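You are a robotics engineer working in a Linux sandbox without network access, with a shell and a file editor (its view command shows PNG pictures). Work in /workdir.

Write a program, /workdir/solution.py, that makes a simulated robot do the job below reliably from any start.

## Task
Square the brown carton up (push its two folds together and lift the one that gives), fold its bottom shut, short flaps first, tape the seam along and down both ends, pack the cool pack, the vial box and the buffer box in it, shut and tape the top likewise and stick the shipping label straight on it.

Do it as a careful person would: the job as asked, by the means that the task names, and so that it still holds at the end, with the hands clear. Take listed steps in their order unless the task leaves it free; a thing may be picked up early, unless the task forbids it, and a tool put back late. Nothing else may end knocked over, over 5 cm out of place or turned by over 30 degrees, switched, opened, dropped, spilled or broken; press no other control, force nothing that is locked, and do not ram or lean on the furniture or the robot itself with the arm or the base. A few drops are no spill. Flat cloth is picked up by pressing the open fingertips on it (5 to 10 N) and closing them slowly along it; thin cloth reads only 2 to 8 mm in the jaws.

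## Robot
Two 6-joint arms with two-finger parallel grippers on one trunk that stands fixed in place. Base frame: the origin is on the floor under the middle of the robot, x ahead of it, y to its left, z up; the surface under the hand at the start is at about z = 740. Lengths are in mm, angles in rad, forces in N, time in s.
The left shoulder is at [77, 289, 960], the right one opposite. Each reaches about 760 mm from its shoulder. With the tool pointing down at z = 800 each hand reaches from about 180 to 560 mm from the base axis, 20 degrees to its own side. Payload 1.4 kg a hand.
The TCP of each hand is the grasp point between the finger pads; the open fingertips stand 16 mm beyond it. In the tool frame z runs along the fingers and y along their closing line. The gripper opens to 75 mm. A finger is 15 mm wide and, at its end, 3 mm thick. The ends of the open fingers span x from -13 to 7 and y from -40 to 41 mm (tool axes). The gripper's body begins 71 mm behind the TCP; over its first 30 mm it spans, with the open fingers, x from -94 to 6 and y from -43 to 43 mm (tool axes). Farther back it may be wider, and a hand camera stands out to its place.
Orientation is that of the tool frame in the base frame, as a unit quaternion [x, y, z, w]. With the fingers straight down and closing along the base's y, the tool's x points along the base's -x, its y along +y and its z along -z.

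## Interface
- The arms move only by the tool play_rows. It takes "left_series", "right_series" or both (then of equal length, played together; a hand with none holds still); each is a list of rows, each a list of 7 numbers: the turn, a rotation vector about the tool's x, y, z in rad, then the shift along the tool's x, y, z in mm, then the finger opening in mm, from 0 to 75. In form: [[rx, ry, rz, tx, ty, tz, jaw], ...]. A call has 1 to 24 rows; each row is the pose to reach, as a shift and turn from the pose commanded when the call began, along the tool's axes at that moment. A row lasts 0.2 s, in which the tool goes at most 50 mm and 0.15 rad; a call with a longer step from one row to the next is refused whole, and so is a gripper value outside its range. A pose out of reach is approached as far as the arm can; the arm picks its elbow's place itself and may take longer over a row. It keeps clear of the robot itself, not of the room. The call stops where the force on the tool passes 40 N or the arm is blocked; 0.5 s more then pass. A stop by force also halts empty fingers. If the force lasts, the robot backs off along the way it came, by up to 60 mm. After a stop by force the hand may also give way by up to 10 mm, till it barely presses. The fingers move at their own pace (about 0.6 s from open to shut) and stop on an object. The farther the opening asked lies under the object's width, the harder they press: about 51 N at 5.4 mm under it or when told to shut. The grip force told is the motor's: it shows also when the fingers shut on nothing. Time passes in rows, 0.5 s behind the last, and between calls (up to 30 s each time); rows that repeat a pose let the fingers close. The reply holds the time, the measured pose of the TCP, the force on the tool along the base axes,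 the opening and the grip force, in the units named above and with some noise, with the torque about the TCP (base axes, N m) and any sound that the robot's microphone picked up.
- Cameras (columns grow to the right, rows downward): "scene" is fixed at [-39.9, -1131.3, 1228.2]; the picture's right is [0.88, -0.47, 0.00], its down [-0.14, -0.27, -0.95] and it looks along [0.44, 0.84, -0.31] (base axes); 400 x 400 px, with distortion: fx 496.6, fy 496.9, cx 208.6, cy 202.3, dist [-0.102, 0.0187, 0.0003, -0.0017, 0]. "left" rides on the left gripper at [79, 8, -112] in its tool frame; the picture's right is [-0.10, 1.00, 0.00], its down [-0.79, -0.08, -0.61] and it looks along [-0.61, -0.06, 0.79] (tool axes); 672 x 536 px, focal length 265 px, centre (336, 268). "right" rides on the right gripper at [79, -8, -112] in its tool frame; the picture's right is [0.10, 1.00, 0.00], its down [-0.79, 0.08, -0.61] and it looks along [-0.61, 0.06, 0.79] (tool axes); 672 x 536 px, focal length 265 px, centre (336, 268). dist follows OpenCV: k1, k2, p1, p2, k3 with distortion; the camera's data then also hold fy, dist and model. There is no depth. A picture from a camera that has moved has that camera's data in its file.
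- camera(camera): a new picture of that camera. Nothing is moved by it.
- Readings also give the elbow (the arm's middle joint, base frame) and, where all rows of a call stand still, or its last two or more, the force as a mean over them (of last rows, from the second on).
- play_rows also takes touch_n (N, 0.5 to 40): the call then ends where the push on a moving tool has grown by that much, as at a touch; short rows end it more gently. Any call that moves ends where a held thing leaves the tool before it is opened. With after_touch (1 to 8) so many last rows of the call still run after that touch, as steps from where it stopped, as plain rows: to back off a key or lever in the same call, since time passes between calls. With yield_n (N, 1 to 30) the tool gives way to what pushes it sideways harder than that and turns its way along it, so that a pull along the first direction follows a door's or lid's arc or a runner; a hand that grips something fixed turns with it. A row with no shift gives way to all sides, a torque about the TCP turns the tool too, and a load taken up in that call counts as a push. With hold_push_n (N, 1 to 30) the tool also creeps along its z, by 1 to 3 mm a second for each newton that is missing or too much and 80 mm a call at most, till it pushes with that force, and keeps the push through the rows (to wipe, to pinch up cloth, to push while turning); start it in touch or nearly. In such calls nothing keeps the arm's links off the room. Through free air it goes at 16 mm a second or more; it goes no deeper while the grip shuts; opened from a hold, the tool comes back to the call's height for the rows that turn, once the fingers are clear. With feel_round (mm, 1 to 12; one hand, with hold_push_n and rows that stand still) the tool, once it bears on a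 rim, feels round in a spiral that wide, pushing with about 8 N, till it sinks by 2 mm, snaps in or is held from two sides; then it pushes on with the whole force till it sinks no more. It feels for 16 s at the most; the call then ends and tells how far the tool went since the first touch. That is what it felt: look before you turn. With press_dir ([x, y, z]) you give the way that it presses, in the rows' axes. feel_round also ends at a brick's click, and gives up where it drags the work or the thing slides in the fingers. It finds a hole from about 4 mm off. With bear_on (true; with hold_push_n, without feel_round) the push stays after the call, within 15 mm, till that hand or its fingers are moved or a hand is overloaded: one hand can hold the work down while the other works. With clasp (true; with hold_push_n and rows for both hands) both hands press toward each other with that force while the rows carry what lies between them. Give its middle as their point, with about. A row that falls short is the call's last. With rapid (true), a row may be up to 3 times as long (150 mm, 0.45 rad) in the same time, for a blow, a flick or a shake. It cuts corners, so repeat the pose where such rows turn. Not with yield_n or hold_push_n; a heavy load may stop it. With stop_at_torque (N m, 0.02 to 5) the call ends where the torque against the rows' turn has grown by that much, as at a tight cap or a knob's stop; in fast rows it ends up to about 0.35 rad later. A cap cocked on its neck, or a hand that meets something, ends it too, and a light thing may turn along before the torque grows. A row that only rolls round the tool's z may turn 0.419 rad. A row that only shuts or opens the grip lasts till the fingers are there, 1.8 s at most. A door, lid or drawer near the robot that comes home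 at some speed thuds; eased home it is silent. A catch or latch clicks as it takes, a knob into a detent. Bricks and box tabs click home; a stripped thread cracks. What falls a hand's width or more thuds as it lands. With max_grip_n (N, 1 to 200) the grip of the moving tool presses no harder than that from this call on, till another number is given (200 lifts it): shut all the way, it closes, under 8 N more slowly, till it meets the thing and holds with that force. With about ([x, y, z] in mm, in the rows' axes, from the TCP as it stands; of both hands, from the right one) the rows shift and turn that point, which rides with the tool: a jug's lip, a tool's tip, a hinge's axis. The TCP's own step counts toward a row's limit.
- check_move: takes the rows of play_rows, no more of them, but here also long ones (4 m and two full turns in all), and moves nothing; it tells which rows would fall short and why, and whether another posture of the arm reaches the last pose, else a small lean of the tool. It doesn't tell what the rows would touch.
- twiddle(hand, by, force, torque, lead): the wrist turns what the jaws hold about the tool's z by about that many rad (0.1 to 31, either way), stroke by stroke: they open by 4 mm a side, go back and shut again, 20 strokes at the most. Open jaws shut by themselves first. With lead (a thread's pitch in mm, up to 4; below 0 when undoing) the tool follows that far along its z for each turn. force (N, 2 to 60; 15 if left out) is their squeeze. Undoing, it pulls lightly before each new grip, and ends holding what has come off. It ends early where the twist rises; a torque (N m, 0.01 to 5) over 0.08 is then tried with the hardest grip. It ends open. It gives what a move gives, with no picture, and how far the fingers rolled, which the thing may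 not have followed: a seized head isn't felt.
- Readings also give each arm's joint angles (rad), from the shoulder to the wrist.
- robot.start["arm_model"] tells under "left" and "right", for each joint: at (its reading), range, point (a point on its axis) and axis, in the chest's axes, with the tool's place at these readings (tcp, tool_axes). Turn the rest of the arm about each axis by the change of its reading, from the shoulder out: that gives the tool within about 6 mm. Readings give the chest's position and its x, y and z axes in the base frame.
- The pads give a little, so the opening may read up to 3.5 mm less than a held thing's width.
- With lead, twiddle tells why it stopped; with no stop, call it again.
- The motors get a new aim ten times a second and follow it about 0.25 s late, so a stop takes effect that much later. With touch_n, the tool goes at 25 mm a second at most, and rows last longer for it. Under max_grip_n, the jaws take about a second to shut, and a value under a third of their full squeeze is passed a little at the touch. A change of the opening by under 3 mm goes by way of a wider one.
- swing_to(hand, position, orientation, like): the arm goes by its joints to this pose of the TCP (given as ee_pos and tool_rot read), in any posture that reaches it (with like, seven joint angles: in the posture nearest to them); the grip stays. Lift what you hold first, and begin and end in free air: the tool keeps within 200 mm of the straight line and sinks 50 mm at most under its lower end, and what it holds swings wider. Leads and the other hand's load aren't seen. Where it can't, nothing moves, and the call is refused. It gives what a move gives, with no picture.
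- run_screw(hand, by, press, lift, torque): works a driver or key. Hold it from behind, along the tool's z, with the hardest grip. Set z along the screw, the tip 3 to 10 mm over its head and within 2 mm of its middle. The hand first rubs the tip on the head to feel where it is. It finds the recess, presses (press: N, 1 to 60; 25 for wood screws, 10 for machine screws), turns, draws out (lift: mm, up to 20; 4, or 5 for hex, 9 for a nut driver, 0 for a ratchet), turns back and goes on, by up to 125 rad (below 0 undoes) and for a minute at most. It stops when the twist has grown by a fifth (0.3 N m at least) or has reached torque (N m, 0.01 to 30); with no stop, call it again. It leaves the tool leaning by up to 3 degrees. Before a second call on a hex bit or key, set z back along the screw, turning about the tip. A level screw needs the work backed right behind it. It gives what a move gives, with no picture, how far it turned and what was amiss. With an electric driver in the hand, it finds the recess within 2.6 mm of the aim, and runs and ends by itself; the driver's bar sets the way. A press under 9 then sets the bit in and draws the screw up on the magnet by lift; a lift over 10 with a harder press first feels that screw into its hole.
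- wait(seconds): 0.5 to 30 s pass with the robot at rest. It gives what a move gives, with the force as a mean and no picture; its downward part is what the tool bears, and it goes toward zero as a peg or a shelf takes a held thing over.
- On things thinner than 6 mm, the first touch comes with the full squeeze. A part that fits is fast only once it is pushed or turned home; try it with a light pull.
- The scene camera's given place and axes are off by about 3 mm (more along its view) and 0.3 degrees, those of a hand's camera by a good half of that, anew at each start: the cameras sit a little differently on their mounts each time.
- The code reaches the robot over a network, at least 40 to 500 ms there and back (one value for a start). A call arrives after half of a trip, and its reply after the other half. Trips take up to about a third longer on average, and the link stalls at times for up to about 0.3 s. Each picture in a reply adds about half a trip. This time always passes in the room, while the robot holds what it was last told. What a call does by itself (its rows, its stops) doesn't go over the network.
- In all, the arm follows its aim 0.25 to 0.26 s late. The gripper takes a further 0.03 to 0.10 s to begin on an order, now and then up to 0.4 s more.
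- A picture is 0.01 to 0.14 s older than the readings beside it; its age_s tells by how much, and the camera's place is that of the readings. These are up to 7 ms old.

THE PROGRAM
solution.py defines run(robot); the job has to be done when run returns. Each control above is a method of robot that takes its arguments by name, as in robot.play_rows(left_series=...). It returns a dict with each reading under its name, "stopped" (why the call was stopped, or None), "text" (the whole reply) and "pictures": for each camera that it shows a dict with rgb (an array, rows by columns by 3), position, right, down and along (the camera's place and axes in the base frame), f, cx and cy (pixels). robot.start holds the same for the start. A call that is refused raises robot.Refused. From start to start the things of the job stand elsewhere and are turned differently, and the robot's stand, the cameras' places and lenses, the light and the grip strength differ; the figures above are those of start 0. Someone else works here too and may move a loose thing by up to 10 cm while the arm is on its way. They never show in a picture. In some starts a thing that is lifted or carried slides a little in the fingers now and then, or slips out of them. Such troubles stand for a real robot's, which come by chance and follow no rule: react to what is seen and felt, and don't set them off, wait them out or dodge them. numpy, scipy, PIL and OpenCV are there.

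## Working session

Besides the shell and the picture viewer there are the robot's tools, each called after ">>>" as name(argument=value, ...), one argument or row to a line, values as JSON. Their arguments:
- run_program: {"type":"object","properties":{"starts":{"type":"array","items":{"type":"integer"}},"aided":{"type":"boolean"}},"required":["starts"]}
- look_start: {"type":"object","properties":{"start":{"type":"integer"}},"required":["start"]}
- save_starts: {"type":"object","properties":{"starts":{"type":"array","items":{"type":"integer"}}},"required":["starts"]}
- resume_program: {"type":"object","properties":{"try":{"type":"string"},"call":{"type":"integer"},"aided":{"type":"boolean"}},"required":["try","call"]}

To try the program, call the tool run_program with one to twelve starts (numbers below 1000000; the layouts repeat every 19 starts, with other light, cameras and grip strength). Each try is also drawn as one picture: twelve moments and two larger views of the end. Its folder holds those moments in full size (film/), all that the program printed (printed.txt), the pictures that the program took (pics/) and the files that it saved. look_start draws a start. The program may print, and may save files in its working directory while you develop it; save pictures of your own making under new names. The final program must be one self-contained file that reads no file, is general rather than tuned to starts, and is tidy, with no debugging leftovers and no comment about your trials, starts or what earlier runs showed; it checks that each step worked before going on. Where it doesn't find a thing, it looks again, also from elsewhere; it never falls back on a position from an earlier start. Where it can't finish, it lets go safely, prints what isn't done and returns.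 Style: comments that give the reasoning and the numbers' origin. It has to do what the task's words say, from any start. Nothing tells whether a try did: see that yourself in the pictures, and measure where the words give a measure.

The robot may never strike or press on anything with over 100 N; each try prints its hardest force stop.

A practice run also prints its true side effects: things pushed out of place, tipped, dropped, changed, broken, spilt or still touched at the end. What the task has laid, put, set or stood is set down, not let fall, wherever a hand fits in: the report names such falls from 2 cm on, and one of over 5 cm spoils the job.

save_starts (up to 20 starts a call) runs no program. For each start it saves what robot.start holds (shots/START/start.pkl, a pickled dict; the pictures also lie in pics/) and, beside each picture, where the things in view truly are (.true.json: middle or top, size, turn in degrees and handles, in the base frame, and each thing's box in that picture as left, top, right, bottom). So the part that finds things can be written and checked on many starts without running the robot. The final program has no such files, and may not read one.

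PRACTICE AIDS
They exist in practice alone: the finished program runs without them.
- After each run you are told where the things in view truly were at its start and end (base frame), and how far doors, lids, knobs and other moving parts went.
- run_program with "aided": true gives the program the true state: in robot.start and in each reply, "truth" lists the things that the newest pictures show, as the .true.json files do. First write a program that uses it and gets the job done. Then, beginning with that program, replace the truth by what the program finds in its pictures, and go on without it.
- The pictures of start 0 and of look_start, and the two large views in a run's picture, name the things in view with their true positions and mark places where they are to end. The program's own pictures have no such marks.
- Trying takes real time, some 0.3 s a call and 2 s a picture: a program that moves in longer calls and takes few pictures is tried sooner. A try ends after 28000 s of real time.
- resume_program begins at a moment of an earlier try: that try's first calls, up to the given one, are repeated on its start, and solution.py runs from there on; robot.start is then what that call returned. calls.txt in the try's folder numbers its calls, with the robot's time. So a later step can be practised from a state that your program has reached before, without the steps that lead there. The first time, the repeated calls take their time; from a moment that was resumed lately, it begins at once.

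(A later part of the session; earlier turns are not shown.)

>>> run_program(
  starts=[134,135,136,137,139,141,142,144,147,151],
)

```text
start 134: the program ran to its end; ended at 1843 s after 833 calls; force stops 0; side effects: none; picture: runs/088_start134/film.png
truly, at the start (base frame, mm): brown carton middle [388.0, -58.0, 742.0], turned -71.0 degrees; cool pack middle [566.0, 289.0, 752.0], turned 1.0 degrees; brown carton inside top [345.0, -72.0, 818.0], turned -71.0 degrees; vial box middle [351.0, 140.0, 760.0], turned -13.0 degrees; buffer box middle [521.0, 178.0, 758.0], turned -118.0 degrees; shipping label middle [612.0, -324.0, 815.0], turned -90.0 degrees; brown carton left bottom flap middle [296.0, -52.0, 748.0], turned to 0.0 degrees (shut 90.0, open 0.0); brown carton front bottom flap middle [304.0, -87.0, 742.0], turned to 0.0 degrees (shut 90.0, open 0.0); brown carton left wall middle [376.0, -25.0, 748.0], turned to 2.0 degrees (shut 90.0, open 0.0); brown carton back bottom flap middle [352.0, -228.0, 751.0], turned to 0.0 degrees (shut 90.0, open 0.0); brown carton back wall middle [436.0, -200.0, 751.0], turned to 178.0 degrees (shut 90.0, open 0.0); brown carton right bottom flap middle [367.0, -260.0, 744.0], turned to -0.0 degrees (shut 90.0, open 0.0); brown carton right wall middle [448.0, -233.0, 744.0], turned to 2.0 degrees (shut 90.0, open 0.0); brown carton left top flap middle [456.0, 3.0, 748.0], turned to 0.0 degrees (shut 90.0, open 0.0); brown carton front top flap middle [472.0, -29.0, 742.0], turned to 0.0 degrees (shut 90.0, open 0.0); brown carton back top flap middle [520.0, -171.0, 751.0], turned to 0.0 degrees (shut 90.0, open 0.0)
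truly, at the end (base frame, mm): brown carton middle [443.0, 31.0, 792.0], turned -88.0 degrees; shipping label middle [328.0, 30.0, 845.0], turned 2.0 degrees; red tape gun middle [541.0, -478.0, 769.0], turned -12.0 degrees; brown carton left wall middle [362.0, 139.0, 792.0], turned to 89.0 degrees (shut 90.0, open 0.0); brown carton left top flap middle [364.0, 101.0, 839.0], turned to 89.8 degrees (shut 90.0, open 0.0); brown carton right wall middle [370.0, -84.0, 792.0], turned to 89.0 degrees (shut 90.0, open 0.0); label feeder middle [638.0, -324.0, 777.0], turned -90.0 degrees; brown carton right top flap middle [368.0, -46.0, 839.0], turned to 89.8 degrees (shut 90.0, open 0.0); brown carton back top flap middle [327.0, 25.0, 843.0], turned to 89.8 degrees (shut 90.0, open 0.0); brown carton front top flap middle [404.0, 30.0, 843.0], turned to 90.1 degrees (shut 90.0, open 0.0)
truly, parts that move: brown carton left bottom flap turns from 90 (shut) to 0 (open) degrees: 0 at the start, 0 to 144.8 on the way, 89.7 at the end; brown carton front bottom flap turns from 90 (shut) to 0 (open) degrees: 0 at the start, 0 to 90.4 on the way, 90 at the end; brown carton left wall turns from 90 (shut) to 0 (open) degrees: 2 at the start, 2 to 135 on the way, 89 at the end; brown carton back bottom flap turns from 90 (shut) to 0 (open) degrees: 0 at the start, -0.9 to 90.4 on the way, 90 at the end; brown carton back wall turns from 90 (shut) to 0 (open) degrees: 178 at the start, 45 to 178 on the way, 91 at the end; brown carton right bottom flap turns from 90 (shut) to 0 (open) degrees: -0 at the start, -0 to 145.9 on the way, 89.7 at the end; brown carton right wall turns from 90 (shut) to 0 (open) degrees: 2 at the start, 2 to 135 on the way, 89 at the end; brown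 carton left top flap turns from 90 (shut) to 0 (open) degrees: 0 at the start, 0 to 101.7 on the way, 89.8 at the end
Trouble: the move was stopped: stopped in row 3 (right hand): the held thing left the tool; the commanded pose is now the measured one
The carton is packed, taped and labelled.

start 135: the program ran to its end; ended at 1357 s after 750 calls; force stops 0; side effects: none; picture: runs/088_start135/film.png
truly, at the start (base frame, mm): brown carton middle [365.0, 75.0, 742.0], turned -90.0 degrees; cool pack middle [351.0, 405.0, 752.0], turned 39.0 degrees; brown carton inside top [320.0, 75.0, 818.0], turned -90.0 degrees; vial box middle [320.0, 260.0, 760.0], turned -2.0 degrees; buffer box middle [423.0, 245.0, 758.0], turned -100.0 degrees; shipping label middle [550.0, -225.0, 815.0], turned -90.0 degrees; brown carton back bottom flap middle [276.0, -75.0, 751.0], turned to 0.0 degrees (shut 90.0, open 0.0); brown carton right bottom flap middle [280.0, -110.0, 744.0], turned to -0.0 degrees (shut 90.0, open 0.0); brown carton back wall middle [365.0, -75.0, 751.0], turned to 178.0 degrees (shut 90.0, open 0.0); brown carton front bottom flap middle [276.0, 75.0, 742.0], turned to 0.0 degrees (shut 90.0, open 0.0); brown carton right wall middle [365.0, -110.0, 744.0], turned to 2.0 degrees (shut 90.0, open 0.0); brown carton left bottom flap middle [280.0, 110.0, 748.0], turned to 0.0 degrees (shut 90.0, open 0.0); brown carton left wall middle [365.0, 110.0, 748.0], turned to 2.0 degrees (shut 90.0, open 0.0); brown carton left top flap middle [450.0, 110.0, 748.0], turned to 0.0 degrees (shut 90.0, open 0.0); brown carton back top flap middle [454.0, -75.0, 751.0], turned to 0.0 degrees (shut 90.0, open 0.0); brown carton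 right top flap middle [450.0, -110.0, 744.0], turned to -0.0 degrees (shut 90.0, open 0.0)
truly, at the end (base frame, mm): brown carton middle [441.0, 33.0, 792.0], turned -88.0 degrees; shipping label middle [328.0, 32.0, 845.0], turned 1.0 degrees; red tape gun middle [390.0, -351.0, 769.0], turned 10.0 degrees; brown carton left wall middle [361.0, 141.0, 792.0], turned to 89.0 degrees (shut 90.0, open 0.0); brown carton left top flap middle [363.0, 103.0, 839.0], turned to 89.9 degrees (shut 90.0, open 0.0); rotor bucket middle [525.0, -650.0, 784.0], turned -95.0 degrees; label feeder middle [576.0, -225.0, 777.0], turned -90.0 degrees; brown carton right wall middle [367.0, -82.0, 792.0], turned to 89.0 degrees (shut 90.0, open 0.0); brown carton right top flap middle [366.0, -44.0, 839.0], turned to 89.9 degrees (shut 90.0, open 0.0); brown carton back top flap middle [326.0, 27.0, 843.0], turned to 89.9 degrees (shut 90.0, open 0.0); brown carton front top flap middle [403.0, 32.0, 843.0], turned to 90.2 degrees (shut 90.0, open 0.0); rotor bucket middle [525.0, -733.0, 784.0], turned -90.0 degrees
truly, parts that move: brown carton back bottom flap turns from 90 (shut) to 0 (open) degrees: 0 at the start, -0.9 to 90.7 on the way, 90 at the end; brown carton right bottom flap turns from 90 (shut) to 0 (open) degrees: -0 at the start, -0 to 144.2 on the way, 89.7 at the end; brown carton back wall turns from 90 (shut) to 0 (open) degrees: 178 at the start, 45 to 178 on the way, 91 at the end; brown carton front bottom flap turns from 90 (shut) to 0 (open) degrees: 0 at the start, 0 to 90.5 on the way, 90 at the end; brown carton right wall turns from 90 (shut) to 0 (open) degrees: 2 at the start, 2 to 135 on the way, 89 at the end; brown carton left bottom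 flap turns from 90 (shut) to 0 (open) degrees: 0 at the start, 0 to 143.7 on the way, 89.7 at the end; brown carton left wall turns from 90 (shut) to 0 (open) degrees: 2 at the start, 2 to 135 on the way, 89 at the end; brown carton left top flap turns from 90 (shut) to 0 (open) degrees: 0 at the start, 0 to 101.6 on the way, 89.9 at the end
The carton is packed, taped and labelled.

start 136: the program ran to its end; ended at 1400 s after 733 calls; force stops 0; side effects: none; picture: runs/088_start136/film.png
truly, at the start (base frame, mm): cool pack middle [505.0, 304.0, 752.0], turned -60.0 degrees; brown carton inside top [370.0, -25.0, 818.0], turned -90.0 degrees; vial box middle [415.0, 123.0, 760.0], turned 2.0 degrees; buffer box middle [621.0, 170.0, 758.0], turned -95.0 degrees; shipping label middle [600.0, -325.0, 815.0], turned -90.0 degrees; brown carton back bottom flap middle [326.0, -175.0, 751.0], turned to 0.0 degrees (shut 90.0, open 0.0); brown carton right bottom flap middle [330.0, -210.0, 744.0], turned to -0.0 degrees (shut 90.0, open 0.0); brown carton back wall middle [415.0, -175.0, 751.0], turned to 178.0 degrees (shut 90.0, open 0.0); brown carton front bottom flap middle [326.0, -25.0, 742.0], turned to 0.0 degrees (shut 90.0, open 0.0); brown carton right wall middle [415.0, -210.0, 744.0], turned to 2.0 degrees (shut 90.0, open 0.0); brown carton left bottom flap middle [330.0, 10.0, 748.0], turned to 0.0 degrees (shut 90.0, open 0.0); brown carton left wall middle [415.0, 10.0, 748.0], turned to 2.0 degrees (shut 90.0, open 0.0); brown carton back top flap middle [504.0, -175.0, 751.0], turned to 0.0 degrees (shut 90.0, open 0.0); brown carton right top flap middle [500.0, -210.0, 744.0], turned to -0.0 degrees (shut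 90.0, open 0.0); brown carton left top flap middle [500.0, 10.0, 748.0], turned to 0.0 degrees (shut 90.0, open 0.0); brown carton front top flap middle [504.0, -25.0, 742.0], turned to 0.0 degrees (shut 90.0, open 0.0)
truly, at the end (base frame, mm): brown carton middle [442.0, 28.0, 792.0], turned -88.0 degrees; shipping label middle [329.0, 25.0, 845.0], turned 2.0 degrees; red tape gun middle [439.0, -448.0, 769.0], turned 10.0 degrees; brown carton left wall middle [361.0, 138.0, 792.0], turned to 90.1 degrees (shut 90.0, open 0.0); brown carton left top flap middle [363.0, 99.0, 839.0], turned to 89.8 degrees (shut 90.0, open 0.0); label feeder middle [626.0, -325.0, 777.0], turned -90.0 degrees; brown carton right wall middle [369.0, -86.0, 792.0], turned to 90.1 degrees (shut 90.0, open 0.0); brown carton right top flap middle [368.0, -48.0, 839.0], turned to 89.8 degrees (shut 90.0, open 0.0); brown carton back top flap middle [327.0, 25.0, 843.0], turned to 90.0 degrees (shut 90.0, open 0.0); brown carton front top flap middle [404.0, 27.0, 843.0], turned to 90.2 degrees (shut 90.0, open 0.0)
truly, parts that move: brown carton back bottom flap turns from 90 (shut) to 0 (open) degrees: 0 at the start, -0.7 to 90.7 on the way, 90 at the end; brown carton right bottom flap turns from 90 (shut) to 0 (open) degrees: -0 at the start, -0 to 143.2 on the way, 89.7 at the end; brown carton back wall turns from 90 (shut) to 0 (open) degrees: 178 at the start, 45 to 178 on the way, 89.9 at the end; brown carton front bottom flap turns from 90 (shut) to 0 (open) degrees: 0 at the start, 0 to 90.6 on the way, 90 at the end; brown carton right wall turns from 90 (shut) to 0 (open) degrees: 2 at the start, 2 to 135 on the way, 90.1 at the end; brown carton left bottom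 flap turns from 90 (shut) to 0 (open) degrees: 0 at the start, 0 to 143 on the way, 89.7 at the end; brown carton left wall turns from 90 (shut) to 0 (open) degrees: 2 at the start, 2 to 135 on the way, 90.1 at the end; brown carton back top flap turns from 90 (shut) to 0 (open) degrees: 0 at the start, -1.7 to 90.3 on the way, 90 at the end
The carton is packed, taped and labelled.

start 137: the program ran to its end; ended at 1511 s after 769 calls; force stops 0; side effects: none; picture: runs/088_start137/film.png
truly, at the start (base frame, mm): brown carton middle [328.0, -5.0, 742.0], turned -59.0 degrees; cool pack middle [499.0, 390.0, 752.0], turned -15.0 degrees; brown carton inside top [290.0, -29.0, 818.0], turned -59.0 degrees; vial box middle [318.0, 234.0, 760.0], turned 121.0 degrees; buffer box middle [530.0, 56.0, 758.0], turned 2.0 degrees; shipping label middle [559.0, -269.0, 815.0], turned -93.0 degrees; brown carton back bottom flap middle [330.0, -180.0, 751.0], turned to 0.0 degrees (shut 90.0, open 0.0); brown carton back wall middle [406.0, -133.0, 751.0], turned to 178.0 degrees (shut 90.0, open 0.0); brown carton front bottom flap middle [252.0, -52.0, 742.0], turned to 0.0 degrees (shut 90.0, open 0.0); brown carton left bottom flap middle [237.0, -20.0, 748.0], turned to 0.0 degrees (shut 90.0, open 0.0); brown carton right bottom flap middle [352.0, -208.0, 744.0], turned to -0.0 degrees (shut 90.0, open 0.0); brown carton left wall middle [309.0, 25.0, 748.0], turned to 2.0 degrees (shut 90.0, open 0.0); brown carton left top flap middle [382.0, 69.0, 748.0], turned to 0.0 degrees (shut 90.0, open 0.0); brown carton back top flap middle [482.0, -87.0, 751.0], turned to 0.0 degrees (shut 90.0, open 0.0); brown carton front top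 flap middle [403.0, 41.0, 742.0], turned to 0.0 degrees (shut 90.0, open 0.0); label feeder middle [585.0, -270.0, 777.0], turned -93.0 degrees
truly, at the end (base frame, mm): brown carton middle [441.0, 22.0, 792.0], turned -88.0 degrees; shipping label middle [328.0, 19.0, 845.0], turned 2.0 degrees; red tape gun middle [459.0, -427.0, 769.0], turned -13.0 degrees; brown carton left wall middle [360.0, 130.0, 792.0], turned to 89.8 degrees (shut 90.0, open 0.0); brown carton left top flap middle [362.0, 92.0, 839.0], turned to 89.8 degrees (shut 90.0, open 0.0); label feeder middle [585.0, -270.0, 777.0], turned -93.0 degrees; brown carton right wall middle [368.0, -93.0, 792.0], turned to 89.8 degrees (shut 90.0, open 0.0); brown carton right top flap middle [367.0, -55.0, 839.0], turned to 89.8 degrees (shut 90.0, open 0.0); rotor bucket middle [525.0, -700.0, 784.0], turned -95.0 degrees; brown carton back top flap middle [326.0, 17.0, 843.0], turned to 89.9 degrees (shut 90.0, open 0.0); brown carton front top flap middle [403.0, 20.0, 843.0], turned to 90.2 degrees (shut 90.0, open 0.0)
truly, parts that move: brown carton back bottom flap turns from 90 (shut) to 0 (open) degrees: 0 at the start, -0.6 to 90.7 on the way, 90 at the end; brown carton back wall turns from 90 (shut) to 0 (open) degrees: 178 at the start, 45 to 178 on the way, 90.2 at the end; brown carton front bottom flap turns from 90 (shut) to 0 (open) degrees: 0 at the start, 0 to 90.6 on the way, 90 at the end; brown carton left bottom flap turns from 90 (shut) to 0 (open) degrees: 0 at the start, 0 to 145 on the way, 89.7 at the end; brown carton right bottom flap turns from 90 (shut) to 0 (open) degrees: -0 at the start, -0 to 146.8 on the way, 89.7 at the end; brown carton left wall turns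 from 90 (shut) to 0 (open) degrees: 2 at the start, 2 to 135 on the way, 89.8 at the end; brown carton left top flap turns from 90 (shut) to 0 (open) degrees: 0 at the start, 0 to 101.8 on the way, 89.8 at the end; brown carton back top flap turns from 90 (shut) to 0 (open) degrees: 0 at the start, -1.5 to 90.4 on the way, 89.9 at the end
The carton is packed, taped and labelled.

start 139: the program ran to its end; ended at 1628 s after 749 calls; force stops 0; side effects: none; picture: runs/088_start139/film.png
truly, at the start (base frame, mm): brown carton middle [365.0, -142.0, 742.0], turned -105.0 degrees; cool pack middle [276.0, 215.0, 752.0], turned 59.0 degrees; brown carton inside top [321.0, -131.0, 818.0], turned -105.0 degrees; vial box middle [282.0, 71.0, 760.0], turned 60.0 degrees; buffer box middle [427.0, 134.0, 758.0], turned 61.0 degrees; shipping label middle [538.0, -436.0, 815.0], turned -101.0 degrees; brown carton back wall middle [327.0, -288.0, 751.0], turned to 178.0 degrees (shut 90.0, open 0.0); brown carton back top flap middle [413.0, -310.0, 751.0], turned to 0.0 degrees (shut 90.0, open 0.0); brown carton back bottom flap middle [241.0, -265.0, 751.0], turned to 0.0 degrees (shut 90.0, open 0.0); brown carton front top flap middle [451.0, -165.0, 742.0], turned to 0.0 degrees (shut 90.0, open 0.0); brown carton left wall middle [373.0, -108.0, 748.0], turned to 2.0 degrees (shut 90.0, open 0.0); brown carton left top flap middle [456.0, -130.0, 748.0], turned to 0.0 degrees (shut 90.0, open 0.0); brown carton front bottom flap middle [279.0, -120.0, 742.0], turned to 0.0 degrees (shut 90.0, open 0.0); brown carton left bottom flap middle [291.0, -87.0, 748.0], turned to 0.0 degrees (shut 90.0, open 0.0); red tape gun middle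 [337.0, -520.0, 769.0], turned 0.0 degrees; label feeder middle [563.0, -441.0, 777.0], turned -101.0 degrees
truly, at the end (base frame, mm): brown carton middle [443.0, 31.0, 792.0], turned -87.0 degrees; shipping label middle [331.0, 24.0, 845.0], turned 3.0 degrees; red tape gun middle [335.0, -519.0, 769.0], turned 0.0 degrees; label feeder middle [563.0, -441.0, 777.0], turned -101.0 degrees; brown carton left wall middle [360.0, 138.0, 792.0], turned to 89.9 degrees (shut 90.0, open 0.0); brown carton left top flap middle [362.0, 100.0, 839.0], turned to 89.8 degrees (shut 90.0, open 0.0); brown carton right wall middle [373.0, -86.0, 792.0], turned to 89.9 degrees (shut 90.0, open 0.0); brown carton right top flap middle [371.0, -48.0, 839.0], turned to 89.8 degrees (shut 90.0, open 0.0); brown carton back top flap middle [328.0, 24.0, 843.0], turned to 90.1 degrees (shut 90.0, open 0.0); brown carton front top flap middle [405.0, 28.0, 843.0], turned to 90.1 degrees (shut 90.0, open 0.0)
truly, parts that move: brown carton back wall turns from 90 (shut) to 0 (open) degrees: 178 at the start, 45 to 178 on the way, 90.1 at the end; brown carton back top flap turns from 90 (shut) to 0 (open) degrees: 0 at the start, -1.6 to 90.4 on the way, 90.1 at the end; brown carton back bottom flap turns from 90 (shut) to 0 (open) degrees: 0 at the start, -0.8 to 90.8 on the way, 90 at the end; brown carton front top flap turns from 90 (shut) to 0 (open) degrees: 0 at the start, -2 to 90.3 on the way, 90.1 at the end; brown carton left wall turns from 90 (shut) to 0 (open) degrees: 2 at the start, 2 to 135 on the way, 89.9 at the end; brown carton left top flap turns from 90 (shut) to 0 (open) degrees: 0 at the start, 0 to 101.7 on the way, 89.8 at the end; brown carton front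 bottom flap turns from 90 (shut) to 0 (open) degrees: 0 at the start, 0 to 90.8 on the way, 90 at the end; brown carton left bottom flap turns from 90 (shut) to 0 (open) degrees: 0 at the start, 0 to 147.8 on the way, 89.7 at the end
The carton is packed, taped and labelled.

start 141: the program ran to its end; ended at 1598 s after 883 calls; force stops 0; side effects: none; picture: runs/088_start141/film.png
truly, at the start (base frame, mm): brown carton middle [470.0, 58.0, 742.0], turned -99.0 degrees; cool pack middle [601.0, 330.0, 752.0], turned 84.0 degrees; brown carton inside top [426.0, 65.0, 818.0], turned -99.0 degrees; vial box middle [384.0, 228.0, 760.0], turned -180.0 degrees; buffer box middle [500.0, 381.0, 758.0], turned 89.0 degrees; shipping label middle [642.0, -241.0, 815.0], turned -82.0 degrees; brown carton back bottom flap middle [359.0, -76.0, 751.0], turned to 0.0 degrees (shut 90.0, open 0.0); brown carton back wall middle [447.0, -90.0, 751.0], turned to 178.0 degrees (shut 90.0, open 0.0); brown carton front bottom flap middle [383.0, 72.0, 742.0], turned to 0.0 degrees (shut 90.0, open 0.0); brown carton left bottom flap middle [392.0, 106.0, 748.0], turned to 0.0 degrees (shut 90.0, open 0.0); red tape gun middle [427.0, -278.0, 769.0], turned 12.0 degrees; brown carton left wall middle [476.0, 93.0, 748.0], turned to 2.0 degrees (shut 90.0, open 0.0); brown carton back top flap middle [535.0, -104.0, 751.0], turned to 0.0 degrees (shut 90.0, open 0.0); brown carton front top flap middle [558.0, 44.0, 742.0], turned to 0.0 degrees (shut 90.0, open 0.0); brown carton left top flap middle [560.0, 79.0, 748.0], turned to 0.0 degrees (shut 90.0, open 0.0)
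truly, at the end (base frame, mm): brown carton middle [441.0, 25.0, 792.0], turned -87.0 degrees; shipping label middle [326.0, 19.0, 845.0], turned 4.0 degrees; red tape gun middle [428.0, -278.0, 769.0], turned 12.0 degrees; brown carton left wall middle [358.0, 131.0, 792.0], turned to 89.0 degrees (shut 90.0, open 0.0); brown carton left top flap middle [361.0, 93.0, 839.0], turned to 89.8 degrees (shut 90.0, open 0.0); brown carton right wall middle [370.0, -92.0, 792.0], turned to 89.0 degrees (shut 90.0, open 0.0); brown carton right top flap middle [368.0, -54.0, 839.0], turned to 89.8 degrees (shut 90.0, open 0.0); rotor bucket middle [575.0, -650.0, 784.0], turned -95.0 degrees; brown carton back top flap middle [326.0, 16.0, 843.0], turned to 89.8 degrees (shut 90.0, open 0.0); brown carton front top flap middle [403.0, 23.0, 843.0], turned to 90.2 degrees (shut 90.0, open 0.0)
truly, parts that move: brown carton back bottom flap turns from 90 (shut) to 0 (open) degrees: 0 at the start, -0.3 to 90.4 on the way, 90 at the end; brown carton back wall turns from 90 (shut) to 0 (open) degrees: 178 at the start, 45 to 178 on the way, 91 at the end; brown carton front bottom flap turns from 90 (shut) to 0 (open) degrees: 0 at the start, 0 to 90.4 on the way, 90 at the end; brown carton left bottom flap turns from 90 (shut) to 0 (open) degrees: 0 at the start, 0 to 145.5 on the way, 89.7 at the end; brown carton left wall turns from 90 (shut) to 0 (open) degrees: 2 at the start, 2 to 135 on the way, 89 at the end; brown carton back top flap turns from 90 (shut) to 0 (open) degrees: 0 at the start, -1.7 to 90.3 on the way, 89.8 at the end; brown carton front top flap turns from 90 (shut) to 0 (open) degrees: 0 at the start, -3.6 to 90.4 on the way, 90.2 at the end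; brown carton left top flap turns from 90 (shut) to 0 (open) degrees: 0 at the start, 0 to 101.7 on the way, 89.8 at the end
Trouble: the move was stopped: stopped in row 7 (right hand): the held thing left the tool; the commanded pose is now the measured one
Trouble: the right arm does not reach [ 340. -168.  967.]
The carton is packed, taped and labelled.

start 142: the program ran to its end; ended at 1481 s after 759 calls; force stops 0; side effects: none; picture: runs/088_start142/film.png
truly, at the start (base frame, mm): brown carton middle [383.0, -23.0, 742.0], turned -117.0 degrees; cool pack middle [440.0, 337.0, 752.0], turned -68.0 degrees; brown carton inside top [343.0, -3.0, 818.0], turned -117.0 degrees; vial box middle [306.0, 315.0, 760.0], turned -119.0 degrees; buffer box middle [402.0, 186.0, 758.0], turned -163.0 degrees; shipping label middle [600.0, -295.0, 815.0], turned -101.0 degrees; brown carton back wall middle [315.0, -157.0, 751.0], turned to 178.0 degrees (shut 90.0, open 0.0); brown carton back bottom flap middle [236.0, -116.0, 751.0], turned to 0.0 degrees (shut 90.0, open 0.0); brown carton front bottom flap middle [304.0, 17.0, 742.0], turned to 0.0 degrees (shut 90.0, open 0.0); brown carton left wall middle [399.0, 8.0, 748.0], turned to 2.0 degrees (shut 90.0, open 0.0); brown carton left bottom flap middle [323.0, 47.0, 748.0], turned to 0.0 degrees (shut 90.0, open 0.0); brown carton back top flap middle [394.0, -197.0, 751.0], turned to 0.0 degrees (shut 90.0, open 0.0); brown carton front top flap middle [462.0, -64.0, 742.0], turned to 0.0 degrees (shut 90.0, open 0.0); brown carton left top flap middle [475.0, -31.0, 748.0], turned to 0.0 degrees (shut 90.0, open 0.0); red tape gun middle [383.0, -373.0, 769.0], turned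 5.0 degrees; leaflet middle [649.0, 68.0, 873.0], turned -99.0 degrees
truly, at the end (base frame, mm): brown carton middle [428.0, 31.0, 792.0], turned -87.0 degrees; shipping label middle [315.0, 26.0, 845.0], turned 2.0 degrees; red tape gun middle [384.0, -373.0, 769.0], turned 5.0 degrees; brown carton left wall middle [346.0, 138.0, 792.0], turned to 89.0 degrees (shut 90.0, open 0.0); brown carton left top flap middle [348.0, 100.0, 839.0], turned to 89.8 degrees (shut 90.0, open 0.0); label feeder middle [625.0, -300.0, 777.0], turned -101.0 degrees; brown carton right wall middle [356.0, -85.0, 792.0], turned to 89.0 degrees (shut 90.0, open 0.0); brown carton right top flap middle [354.0, -47.0, 839.0], turned to 89.8 degrees (shut 90.0, open 0.0); rotor bucket middle [525.0, -700.0, 784.0], turned -95.0 degrees; brown carton front top flap middle [390.0, 29.0, 843.0], turned to 90.1 degrees (shut 90.0, open 0.0); brown carton back top flap middle [313.0, 23.0, 843.0], turned to 90.1 degrees (shut 90.0, open 0.0)
truly, parts that move: brown carton back wall turns from 90 (shut) to 0 (open) degrees: 178 at the start, 45 to 178 on the way, 91 at the end; brown carton back bottom flap turns from 90 (shut) to 0 (open) degrees: 0 at the start, -2.2 to 90.4 on the way, 90 at the end; brown carton front bottom flap turns from 90 (shut) to 0 (open) degrees: 0 at the start, -2.1 to 90.4 on the way, 90 at the end; brown carton left wall turns from 90 (shut) to 0 (open) degrees: 2 at the start, 2 to 135 on the way, 89 at the end; brown carton left bottom flap turns from 90 (shut) to 0 (open) degrees: 0 at the start, 0 to 144.3 on the way, 89.7 at the end; brown carton back top flap turns from 90 (shut) to 0 (open) degrees: 0 at the start, -0.5 to 90.4 on the way, 90.1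 at the end; brown carton front top flap turns from 90 (shut) to 0 (open) degrees: 0 at the start, -1.2 to 90.3 on the way, 90.1 at the end; brown carton left top flap turns from 90 (shut) to 0 (open) degrees: 0 at the start, 0 to 101.5 on the way, 89.8 at the end
The carton is packed, taped and labelled.

start 144: the program ran to its end; ended at 1621 s after 857 calls; force stops 0; side effects: none; picture: runs/088_start144/film.png
truly, at the start (base frame, mm): brown carton middle [326.0, 18.0, 742.0], turned -90.0 degrees; cool pack middle [325.0, 331.0, 752.0], turned 95.0 degrees; brown carton inside top [282.0, 18.0, 818.0], turned -90.0 degrees; vial box middle [238.0, 208.0, 760.0], turned -103.0 degrees; buffer box middle [509.0, -86.0, 758.0], turned -110.0 degrees; shipping label middle [546.0, -297.0, 815.0], turned -112.0 degrees; red tape gun middle [339.0, -401.0, 769.0], turned 5.0 degrees; brown carton left bottom flap middle [241.0, 53.0, 748.0], turned to 0.0 degrees (shut 90.0, open 0.0); brown carton left wall middle [326.0, 54.0, 748.0], turned to 2.0 degrees (shut 90.0, open 0.0); brown carton front bottom flap middle [237.0, 18.0, 742.0], turned to 0.0 degrees (shut 90.0, open 0.0); brown carton left top flap middle [411.0, 54.0, 748.0], turned to 0.0 degrees (shut 90.0, open 0.0); brown carton front top flap middle [415.0, 18.0, 742.0], turned to 0.0 degrees (shut 90.0, open 0.0); brown carton right bottom flap middle [241.0, -167.0, 744.0], turned to -0.0 degrees (shut 90.0, open 0.0); brown carton right wall middle [326.0, -167.0, 744.0], turned to 2.0 degrees (shut 90.0, open 0.0); rotor bucket middle [475.0, -700.0, 784.0], turned -95.0 degrees; label feeder middle [570.0, -307.0, 777.0], turned -112.0 degrees
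truly, at the end (base frame, mm): brown carton middle [441.0, 25.0, 792.0], turned -87.0 degrees; shipping label middle [328.0, 23.0, 845.0], turned 2.0 degrees; red tape gun middle [339.0, -401.0, 769.0], turned 5.0 degrees; label feeder middle [570.0, -307.0, 777.0], turned -112.0 degrees; brown carton left wall middle [358.0, 133.0, 792.0], turned to 89.4 degrees (shut 90.0, open 0.0); brown carton left top flap middle [360.0, 95.0, 839.0], turned to 89.9 degrees (shut 90.0, open 0.0); rotor bucket middle [475.0, -700.0, 784.0], turned -95.0 degrees; brown carton right wall middle [369.0, -91.0, 792.0], turned to 89.4 degrees (shut 90.0, open 0.0); brown carton right top flap middle [367.0, -53.0, 839.0], turned to 89.9 degrees (shut 90.0, open 0.0); brown carton back top flap middle [325.0, 19.0, 843.0], turned to 89.9 degrees (shut 90.0, open 0.0); brown carton front top flap middle [402.0, 24.0, 843.0], turned to 90.2 degrees (shut 90.0, open 0.0)
truly, parts that move: brown carton left bottom flap turns from 90 (shut) to 0 (open) degrees: 0 at the start, 0 to 145.5 on the way, 89.7 at the end; brown carton left wall turns from 90 (shut) to 0 (open) degrees: 2 at the start, 2 to 135 on the way, 89.4 at the end; brown carton front bottom flap turns from 90 (shut) to 0 (open) degrees: 0 at the start, 0 to 90.4 on the way, 90 at the end; brown carton left top flap turns from 90 (shut) to 0 (open) degrees: 0 at the start, 0 to 109.2 on the way, 89.9 at the end; brown carton front top flap turns from 90 (shut) to 0 (open) degrees: 0 at the start, -4.3 to 90.4 on the way, 90.2 at the end; brown carton right bottom flap turns from 90 (shut) to 0 (open) degrees: -0 at the start, -0 to 144.8 on the way, 89.7 at the end; brown carton right wall turns from 90 (shut) to 0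 (open) degrees: 2 at the start, 2 to 135 on the way, 89.4 at the end; brown carton right top flap turns from 90 (shut) to 0 (open) degrees: -0 at the start, -0 to 101.1 on the way, 89.9 at the end
The carton is packed, taped and labelled.

start 147: the program ran to its end; ended at 1890 s after 1048 calls; force stops 0; side effects: none; picture: runs/088_start147/film.png
truly, at the start (base frame, mm): brown carton middle [445.0, 120.0, 742.0], turned -88.0 degrees; cool pack middle [386.0, 321.0, 752.0], turned -14.0 degrees; brown carton inside top [400.0, 118.0, 818.0], turned -88.0 degrees; vial box middle [267.0, 296.0, 760.0], turned 81.0 degrees; buffer box middle [544.0, 335.0, 758.0], turned 97.0 degrees; shipping label middle [493.0, -216.0, 815.0], turned -111.0 degrees; brown carton back bottom flap middle [361.0, -33.0, 751.0], turned to 0.0 degrees (shut 90.0, open 0.0); brown carton right bottom flap middle [366.0, -68.0, 744.0], turned to -0.0 degrees (shut 90.0, open 0.0); brown carton front bottom flap middle [356.0, 117.0, 742.0], turned to 0.0 degrees (shut 90.0, open 0.0); brown carton back wall middle [450.0, -30.0, 751.0], turned to 178.0 degrees (shut 90.0, open 0.0); brown carton left bottom flap middle [359.0, 152.0, 748.0], turned to 0.0 degrees (shut 90.0, open 0.0); brown carton right wall middle [451.0, -66.0, 744.0], turned to 2.0 degrees (shut 90.0, open 0.0); brown carton left wall middle [444.0, 155.0, 748.0], turned to 2.0 degrees (shut 90.0, open 0.0); brown carton back top flap middle [539.0, -27.0, 751.0], turned to 0.0 degrees (shut 90.0, open 0.0); brown carton front top flap middle [534.0, 122.0, 742.0], turned to 0.0 degrees (shut 90.0, open 0.0); brown carton left top flap middle [529.0, 157.0, 748.0], turned to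 0.0 degrees (shut 90.0, open 0.0)
truly, at the end (base frame, mm): brown carton middle [420.0, 44.0, 792.0], turned -87.0 degrees; shipping label middle [305.0, 42.0, 845.0], turned 3.0 degrees; red tape gun middle [457.0, -416.0, 769.0], turned -2.0 degrees; brown carton left wall middle [337.0, 151.0, 792.0], turned to 89.9 degrees (shut 90.0, open 0.0); brown carton left top flap middle [339.0, 113.0, 839.0], turned to 89.8 degrees (shut 90.0, open 0.0); label feeder middle [517.0, -225.0, 777.0], turned -111.0 degrees; rotor bucket middle [525.0, -700.0, 784.0], turned -95.0 degrees; brown carton front top flap middle [382.0, 41.0, 843.0], turned to 90.2 degrees (shut 90.0, open 0.0); brown carton right wall middle [349.0, -72.0, 792.0], turned to 89.9 degrees (shut 90.0, open 0.0); brown carton back top flap middle [304.0, 37.0, 843.0], turned to 90.0 degrees (shut 90.0, open 0.0); brown carton right top flap middle [347.0, -34.0, 839.0], turned to 89.8 degrees (shut 90.0, open 0.0); brown carton back wall middle [266.0, 35.0, 792.0], turned to 90.1 degrees (shut 90.0, open 0.0)
truly, parts that move: brown carton back bottom flap turns from 90 (shut) to 0 (open) degrees: 0 at the start, -4 to 90.8 on the way, 90 at the end; brown carton right bottom flap turns from 90 (shut) to 0 (open) degrees: -0 at the start, -0 to 140.8 on the way, 89.7 at the end; brown carton front bottom flap turns from 90 (shut) to 0 (open) degrees: 0 at the start, 0 to 90.8 on the way, 90 at the end; brown carton back wall turns from 90 (shut) to 0 (open) degrees: 178 at the start, 45 to 178 on the way, 90.1 at the end; brown carton left bottom flap turns from 90 (shut) to 0 (open) degrees: 0 at the start, 0 to 141.9 on the way, 89.7 at the end; brown carton right wall turns from 90 (shut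) to 0 (open) degrees: 2 at the start, 2 to 135 on the way, 89.9 at the end; brown carton left wall turns from 90 (shut) to 0 (open) degrees: 2 at the start, 2 to 135 on the way, 89.9 at the end; brown carton back top flap turns from 90 (shut) to 0 (open) degrees: 0 at the start, -2.7 to 90.3 on the way, 90 at the end
Trouble: the tape gun has slipped out
Trouble: the tape gun has slipped out
Trouble: the tape gun has slipped out
The carton is packed, taped and labelled.

start 151: the program ran to its end; ended at 1487 s after 800 calls; force stops 0; side effects: none; picture: runs/088_start151/film.png
truly, at the start (base frame, mm): cool pack middle [370.0, 245.0, 752.0], turned -133.0 degrees; brown carton inside top [424.0, -61.0, 818.0], turned 173.0 degrees; vial box middle [511.0, 230.0, 760.0], turned -157.0 degrees; buffer box middle [479.0, 85.0, 758.0], turned 167.0 degrees; shipping label middle [596.0, -311.0, 815.0], turned -57.0 degrees; brown carton back top flap middle [260.0, -177.0, 751.0], turned to 0.0 degrees (shut 90.0, open 0.0); brown carton front top flap middle [409.0, -194.0, 742.0], turned to 0.0 degrees (shut 90.0, open 0.0); brown carton back bottom flap middle [281.0, 0.0, 751.0], turned to 0.0 degrees (shut 90.0, open 0.0); brown carton left top flap middle [444.0, -194.0, 748.0], turned to 0.0 degrees (shut 90.0, open 0.0); brown carton back wall middle [270.0, -88.0, 751.0], turned to 178.0 degrees (shut 90.0, open 0.0); brown carton right top flap middle [226.0, -169.0, 744.0], turned to -0.0 degrees (shut 90.0, open 0.0); brown carton left wall middle [454.0, -110.0, 748.0], turned to 2.0 degrees (shut 90.0, open 0.0); red tape gun middle [391.0, -361.0, 769.0], turned 4.0 degrees; brown carton front bottom flap middle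 [429.0, -17.0, 742.0], turned to 0.0 degrees (shut 90.0, open 0.0); brown carton left bottom flap middle [464.0, -25.0, 748.0], turned to 0.0 degrees (shut 90.0, open 0.0); label feeder middle [618.0, -296.0, 777.0], turned -57.0 degrees
truly, at the end (base frame, mm): brown carton middle [443.0, 22.0, 792.0], turned -88.0 degrees; shipping label middle [331.0, 22.0, 845.0], turned 2.0 degrees; red tape gun middle [392.0, -361.0, 769.0], turned 3.0 degrees; brown carton left wall middle [362.0, 131.0, 792.0], turned to 89.3 degrees (shut 90.0, open 0.0); brown carton left top flap middle [364.0, 93.0, 839.0], turned to 89.8 degrees (shut 90.0, open 0.0); label feeder middle [618.0, -296.0, 777.0], turned -57.0 degrees; brown carton right wall middle [370.0, -93.0, 792.0], turned to 89.3 degrees (shut 90.0, open 0.0); brown carton right top flap middle [368.0, -55.0, 839.0], turned to 89.8 degrees (shut 90.0, open 0.0); rotor bucket middle [525.0, -700.0, 784.0], turned -95.0 degrees; brown carton back top flap middle [327.0, 17.0, 843.0], turned to 89.9 degrees (shut 90.0, open 0.0); brown carton front top flap middle [404.0, 21.0, 843.0], turned to 90.2 degrees (shut 90.0, open 0.0)
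truly, parts that move: brown carton back top flap turns from 90 (shut) to 0 (open) degrees: 0 at the start, -1.6 to 90.3 on the way, 89.9 at the end; brown carton front top flap turns from 90 (shut) to 0 (open) degrees: 0 at the start, -3 to 90.3 on the way, 90.2 at the end; brown carton back bottom flap turns from 90 (shut) to 0 (open) degrees: 0 at the start, 0 to 90.7 on the way, 90 at the end; brown carton left top flap turns from 90 (shut) to 0 (open) degrees: 0 at the start, 0 to 101.8 on the way, 89.8 at the end; brown carton back wall turns from 90 (shut) to 0 (open) degrees: 178 at the start, 45 to 178 on the way, 90.7 at the end; brown carton right top flap turns from 90 (shut) to 0 (open) degrees: -0 at the start, -0.1 to 101.2 on the way, 89.8 at the end; brown carton left wall turns from 90 (shut) to 0 (open) degrees: 2 at the start, 2 to 135 on the way, 89.3 at the end; brown carton front bottom flap turns from 90 (shut) to 0 (open) degrees: 0 at the start, 0 to 90.6 on the way, 90 at the end
The carton is packed, taped and labelled.
```

```bash
cd /workdir && cp solution.py bak/solution_088.py && for k in top bottom in; do python3 dev/final.py 088 $k; cp tmp/m.png tmp/m_$k.png; done; ls -la tmp/m_top.png tmp/m_bottom.png tmp/m_in.png; cat dev/final.py
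```

```text
-rw-r--r-- 1 agent agent 2415793 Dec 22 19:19 tmp/m_bottom.png
-rw-r--r-- 1 agent agent 1353585 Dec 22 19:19 tmp/m_in.png
-rw-r--r-- 1 agent agent 2372579 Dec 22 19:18 tmp/m_top.png
import sys,glob,os,json,cv2,numpy as np
run=sys.argv[1]; mode=sys.argv[2] if len(sys.argv)>2 else 'top'
tiles=[]
def crop(f,box=(206,10,466,270)):
    im=cv2.imread(f)[box[1]:box[3],box[0]:box[2]].astype(float)
    return cv2.resize(np.clip(im*125/im.mean(),0,255).astype(np.uint8),(300,300),interpolation=cv2.INTER_AREA)
for d in sorted(glob.glob(f'/workdir/runs/{run}_start*')):
    fs={int(os.path.basename(f).split('_')[0]):f for f in glob.glob(d+'/pics/*.png') if 'scene' not in f}
    J={n:json.load(open(f[:-3]+'json')) for n,f in fs.items() if os.path.exists(f[:-3]+'json')}
    pairs=[n for n in sorted(J) if 'left' in fs[n] and n+1 in J and 'right' in fs[n+1] and J[n]['position'][1]-J[n+1]['position'][1]>470 and J[n]['along'][1]<-0.5 and J[n+1]['along'][1]>0.5]
    ins=[n for n in sorted(J) if J[n]['along'][2]<-0.88 and abs(J[n]['position'][1]-20)<70 and 1097<J[n]['position'][2]<1120 and n>pairs[4] and n<pairs[-4]]
    if mode=='top': n=pairs[-1]; t=np.hstack([crop(fs[n]),crop(fs[n+1])])
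    if mode=='bottom':
        def red(n):
            im=cv2.imread(fs[n])[100:300,236:436].astype(float)+4; r=np.log(im[...,2]/im[...,0]); return (r>np.median(r[r>np.percentile(r,40)])+0.3).mean()
        c=[n for n in pairs if n<ins[0]][-7:]; n=max(c,key=lambda n:min(red(n),red(n+1))); t=np.hstack([crop(fs[n],(196,0,476,280)),crop(fs[n+1],(196,0,476,280))])
    if mode=='in': n=ins[-1]; t=crop(fs[n])
    cv2.putText(t,d.split('start')[-1]+f' #{n}',(4,16),0,0.55,(0,0,255),2); tiles.append(t)
k=5 if mode=='in' else 3
while len(tiles)%k: tiles.append(tiles[0]*0)
cv2.imwrite('/workdir/tmp/m.png',np.vstack([np.hstack(tiles[i:i+k]) for i in range(0,len(tiles),k)]))
```

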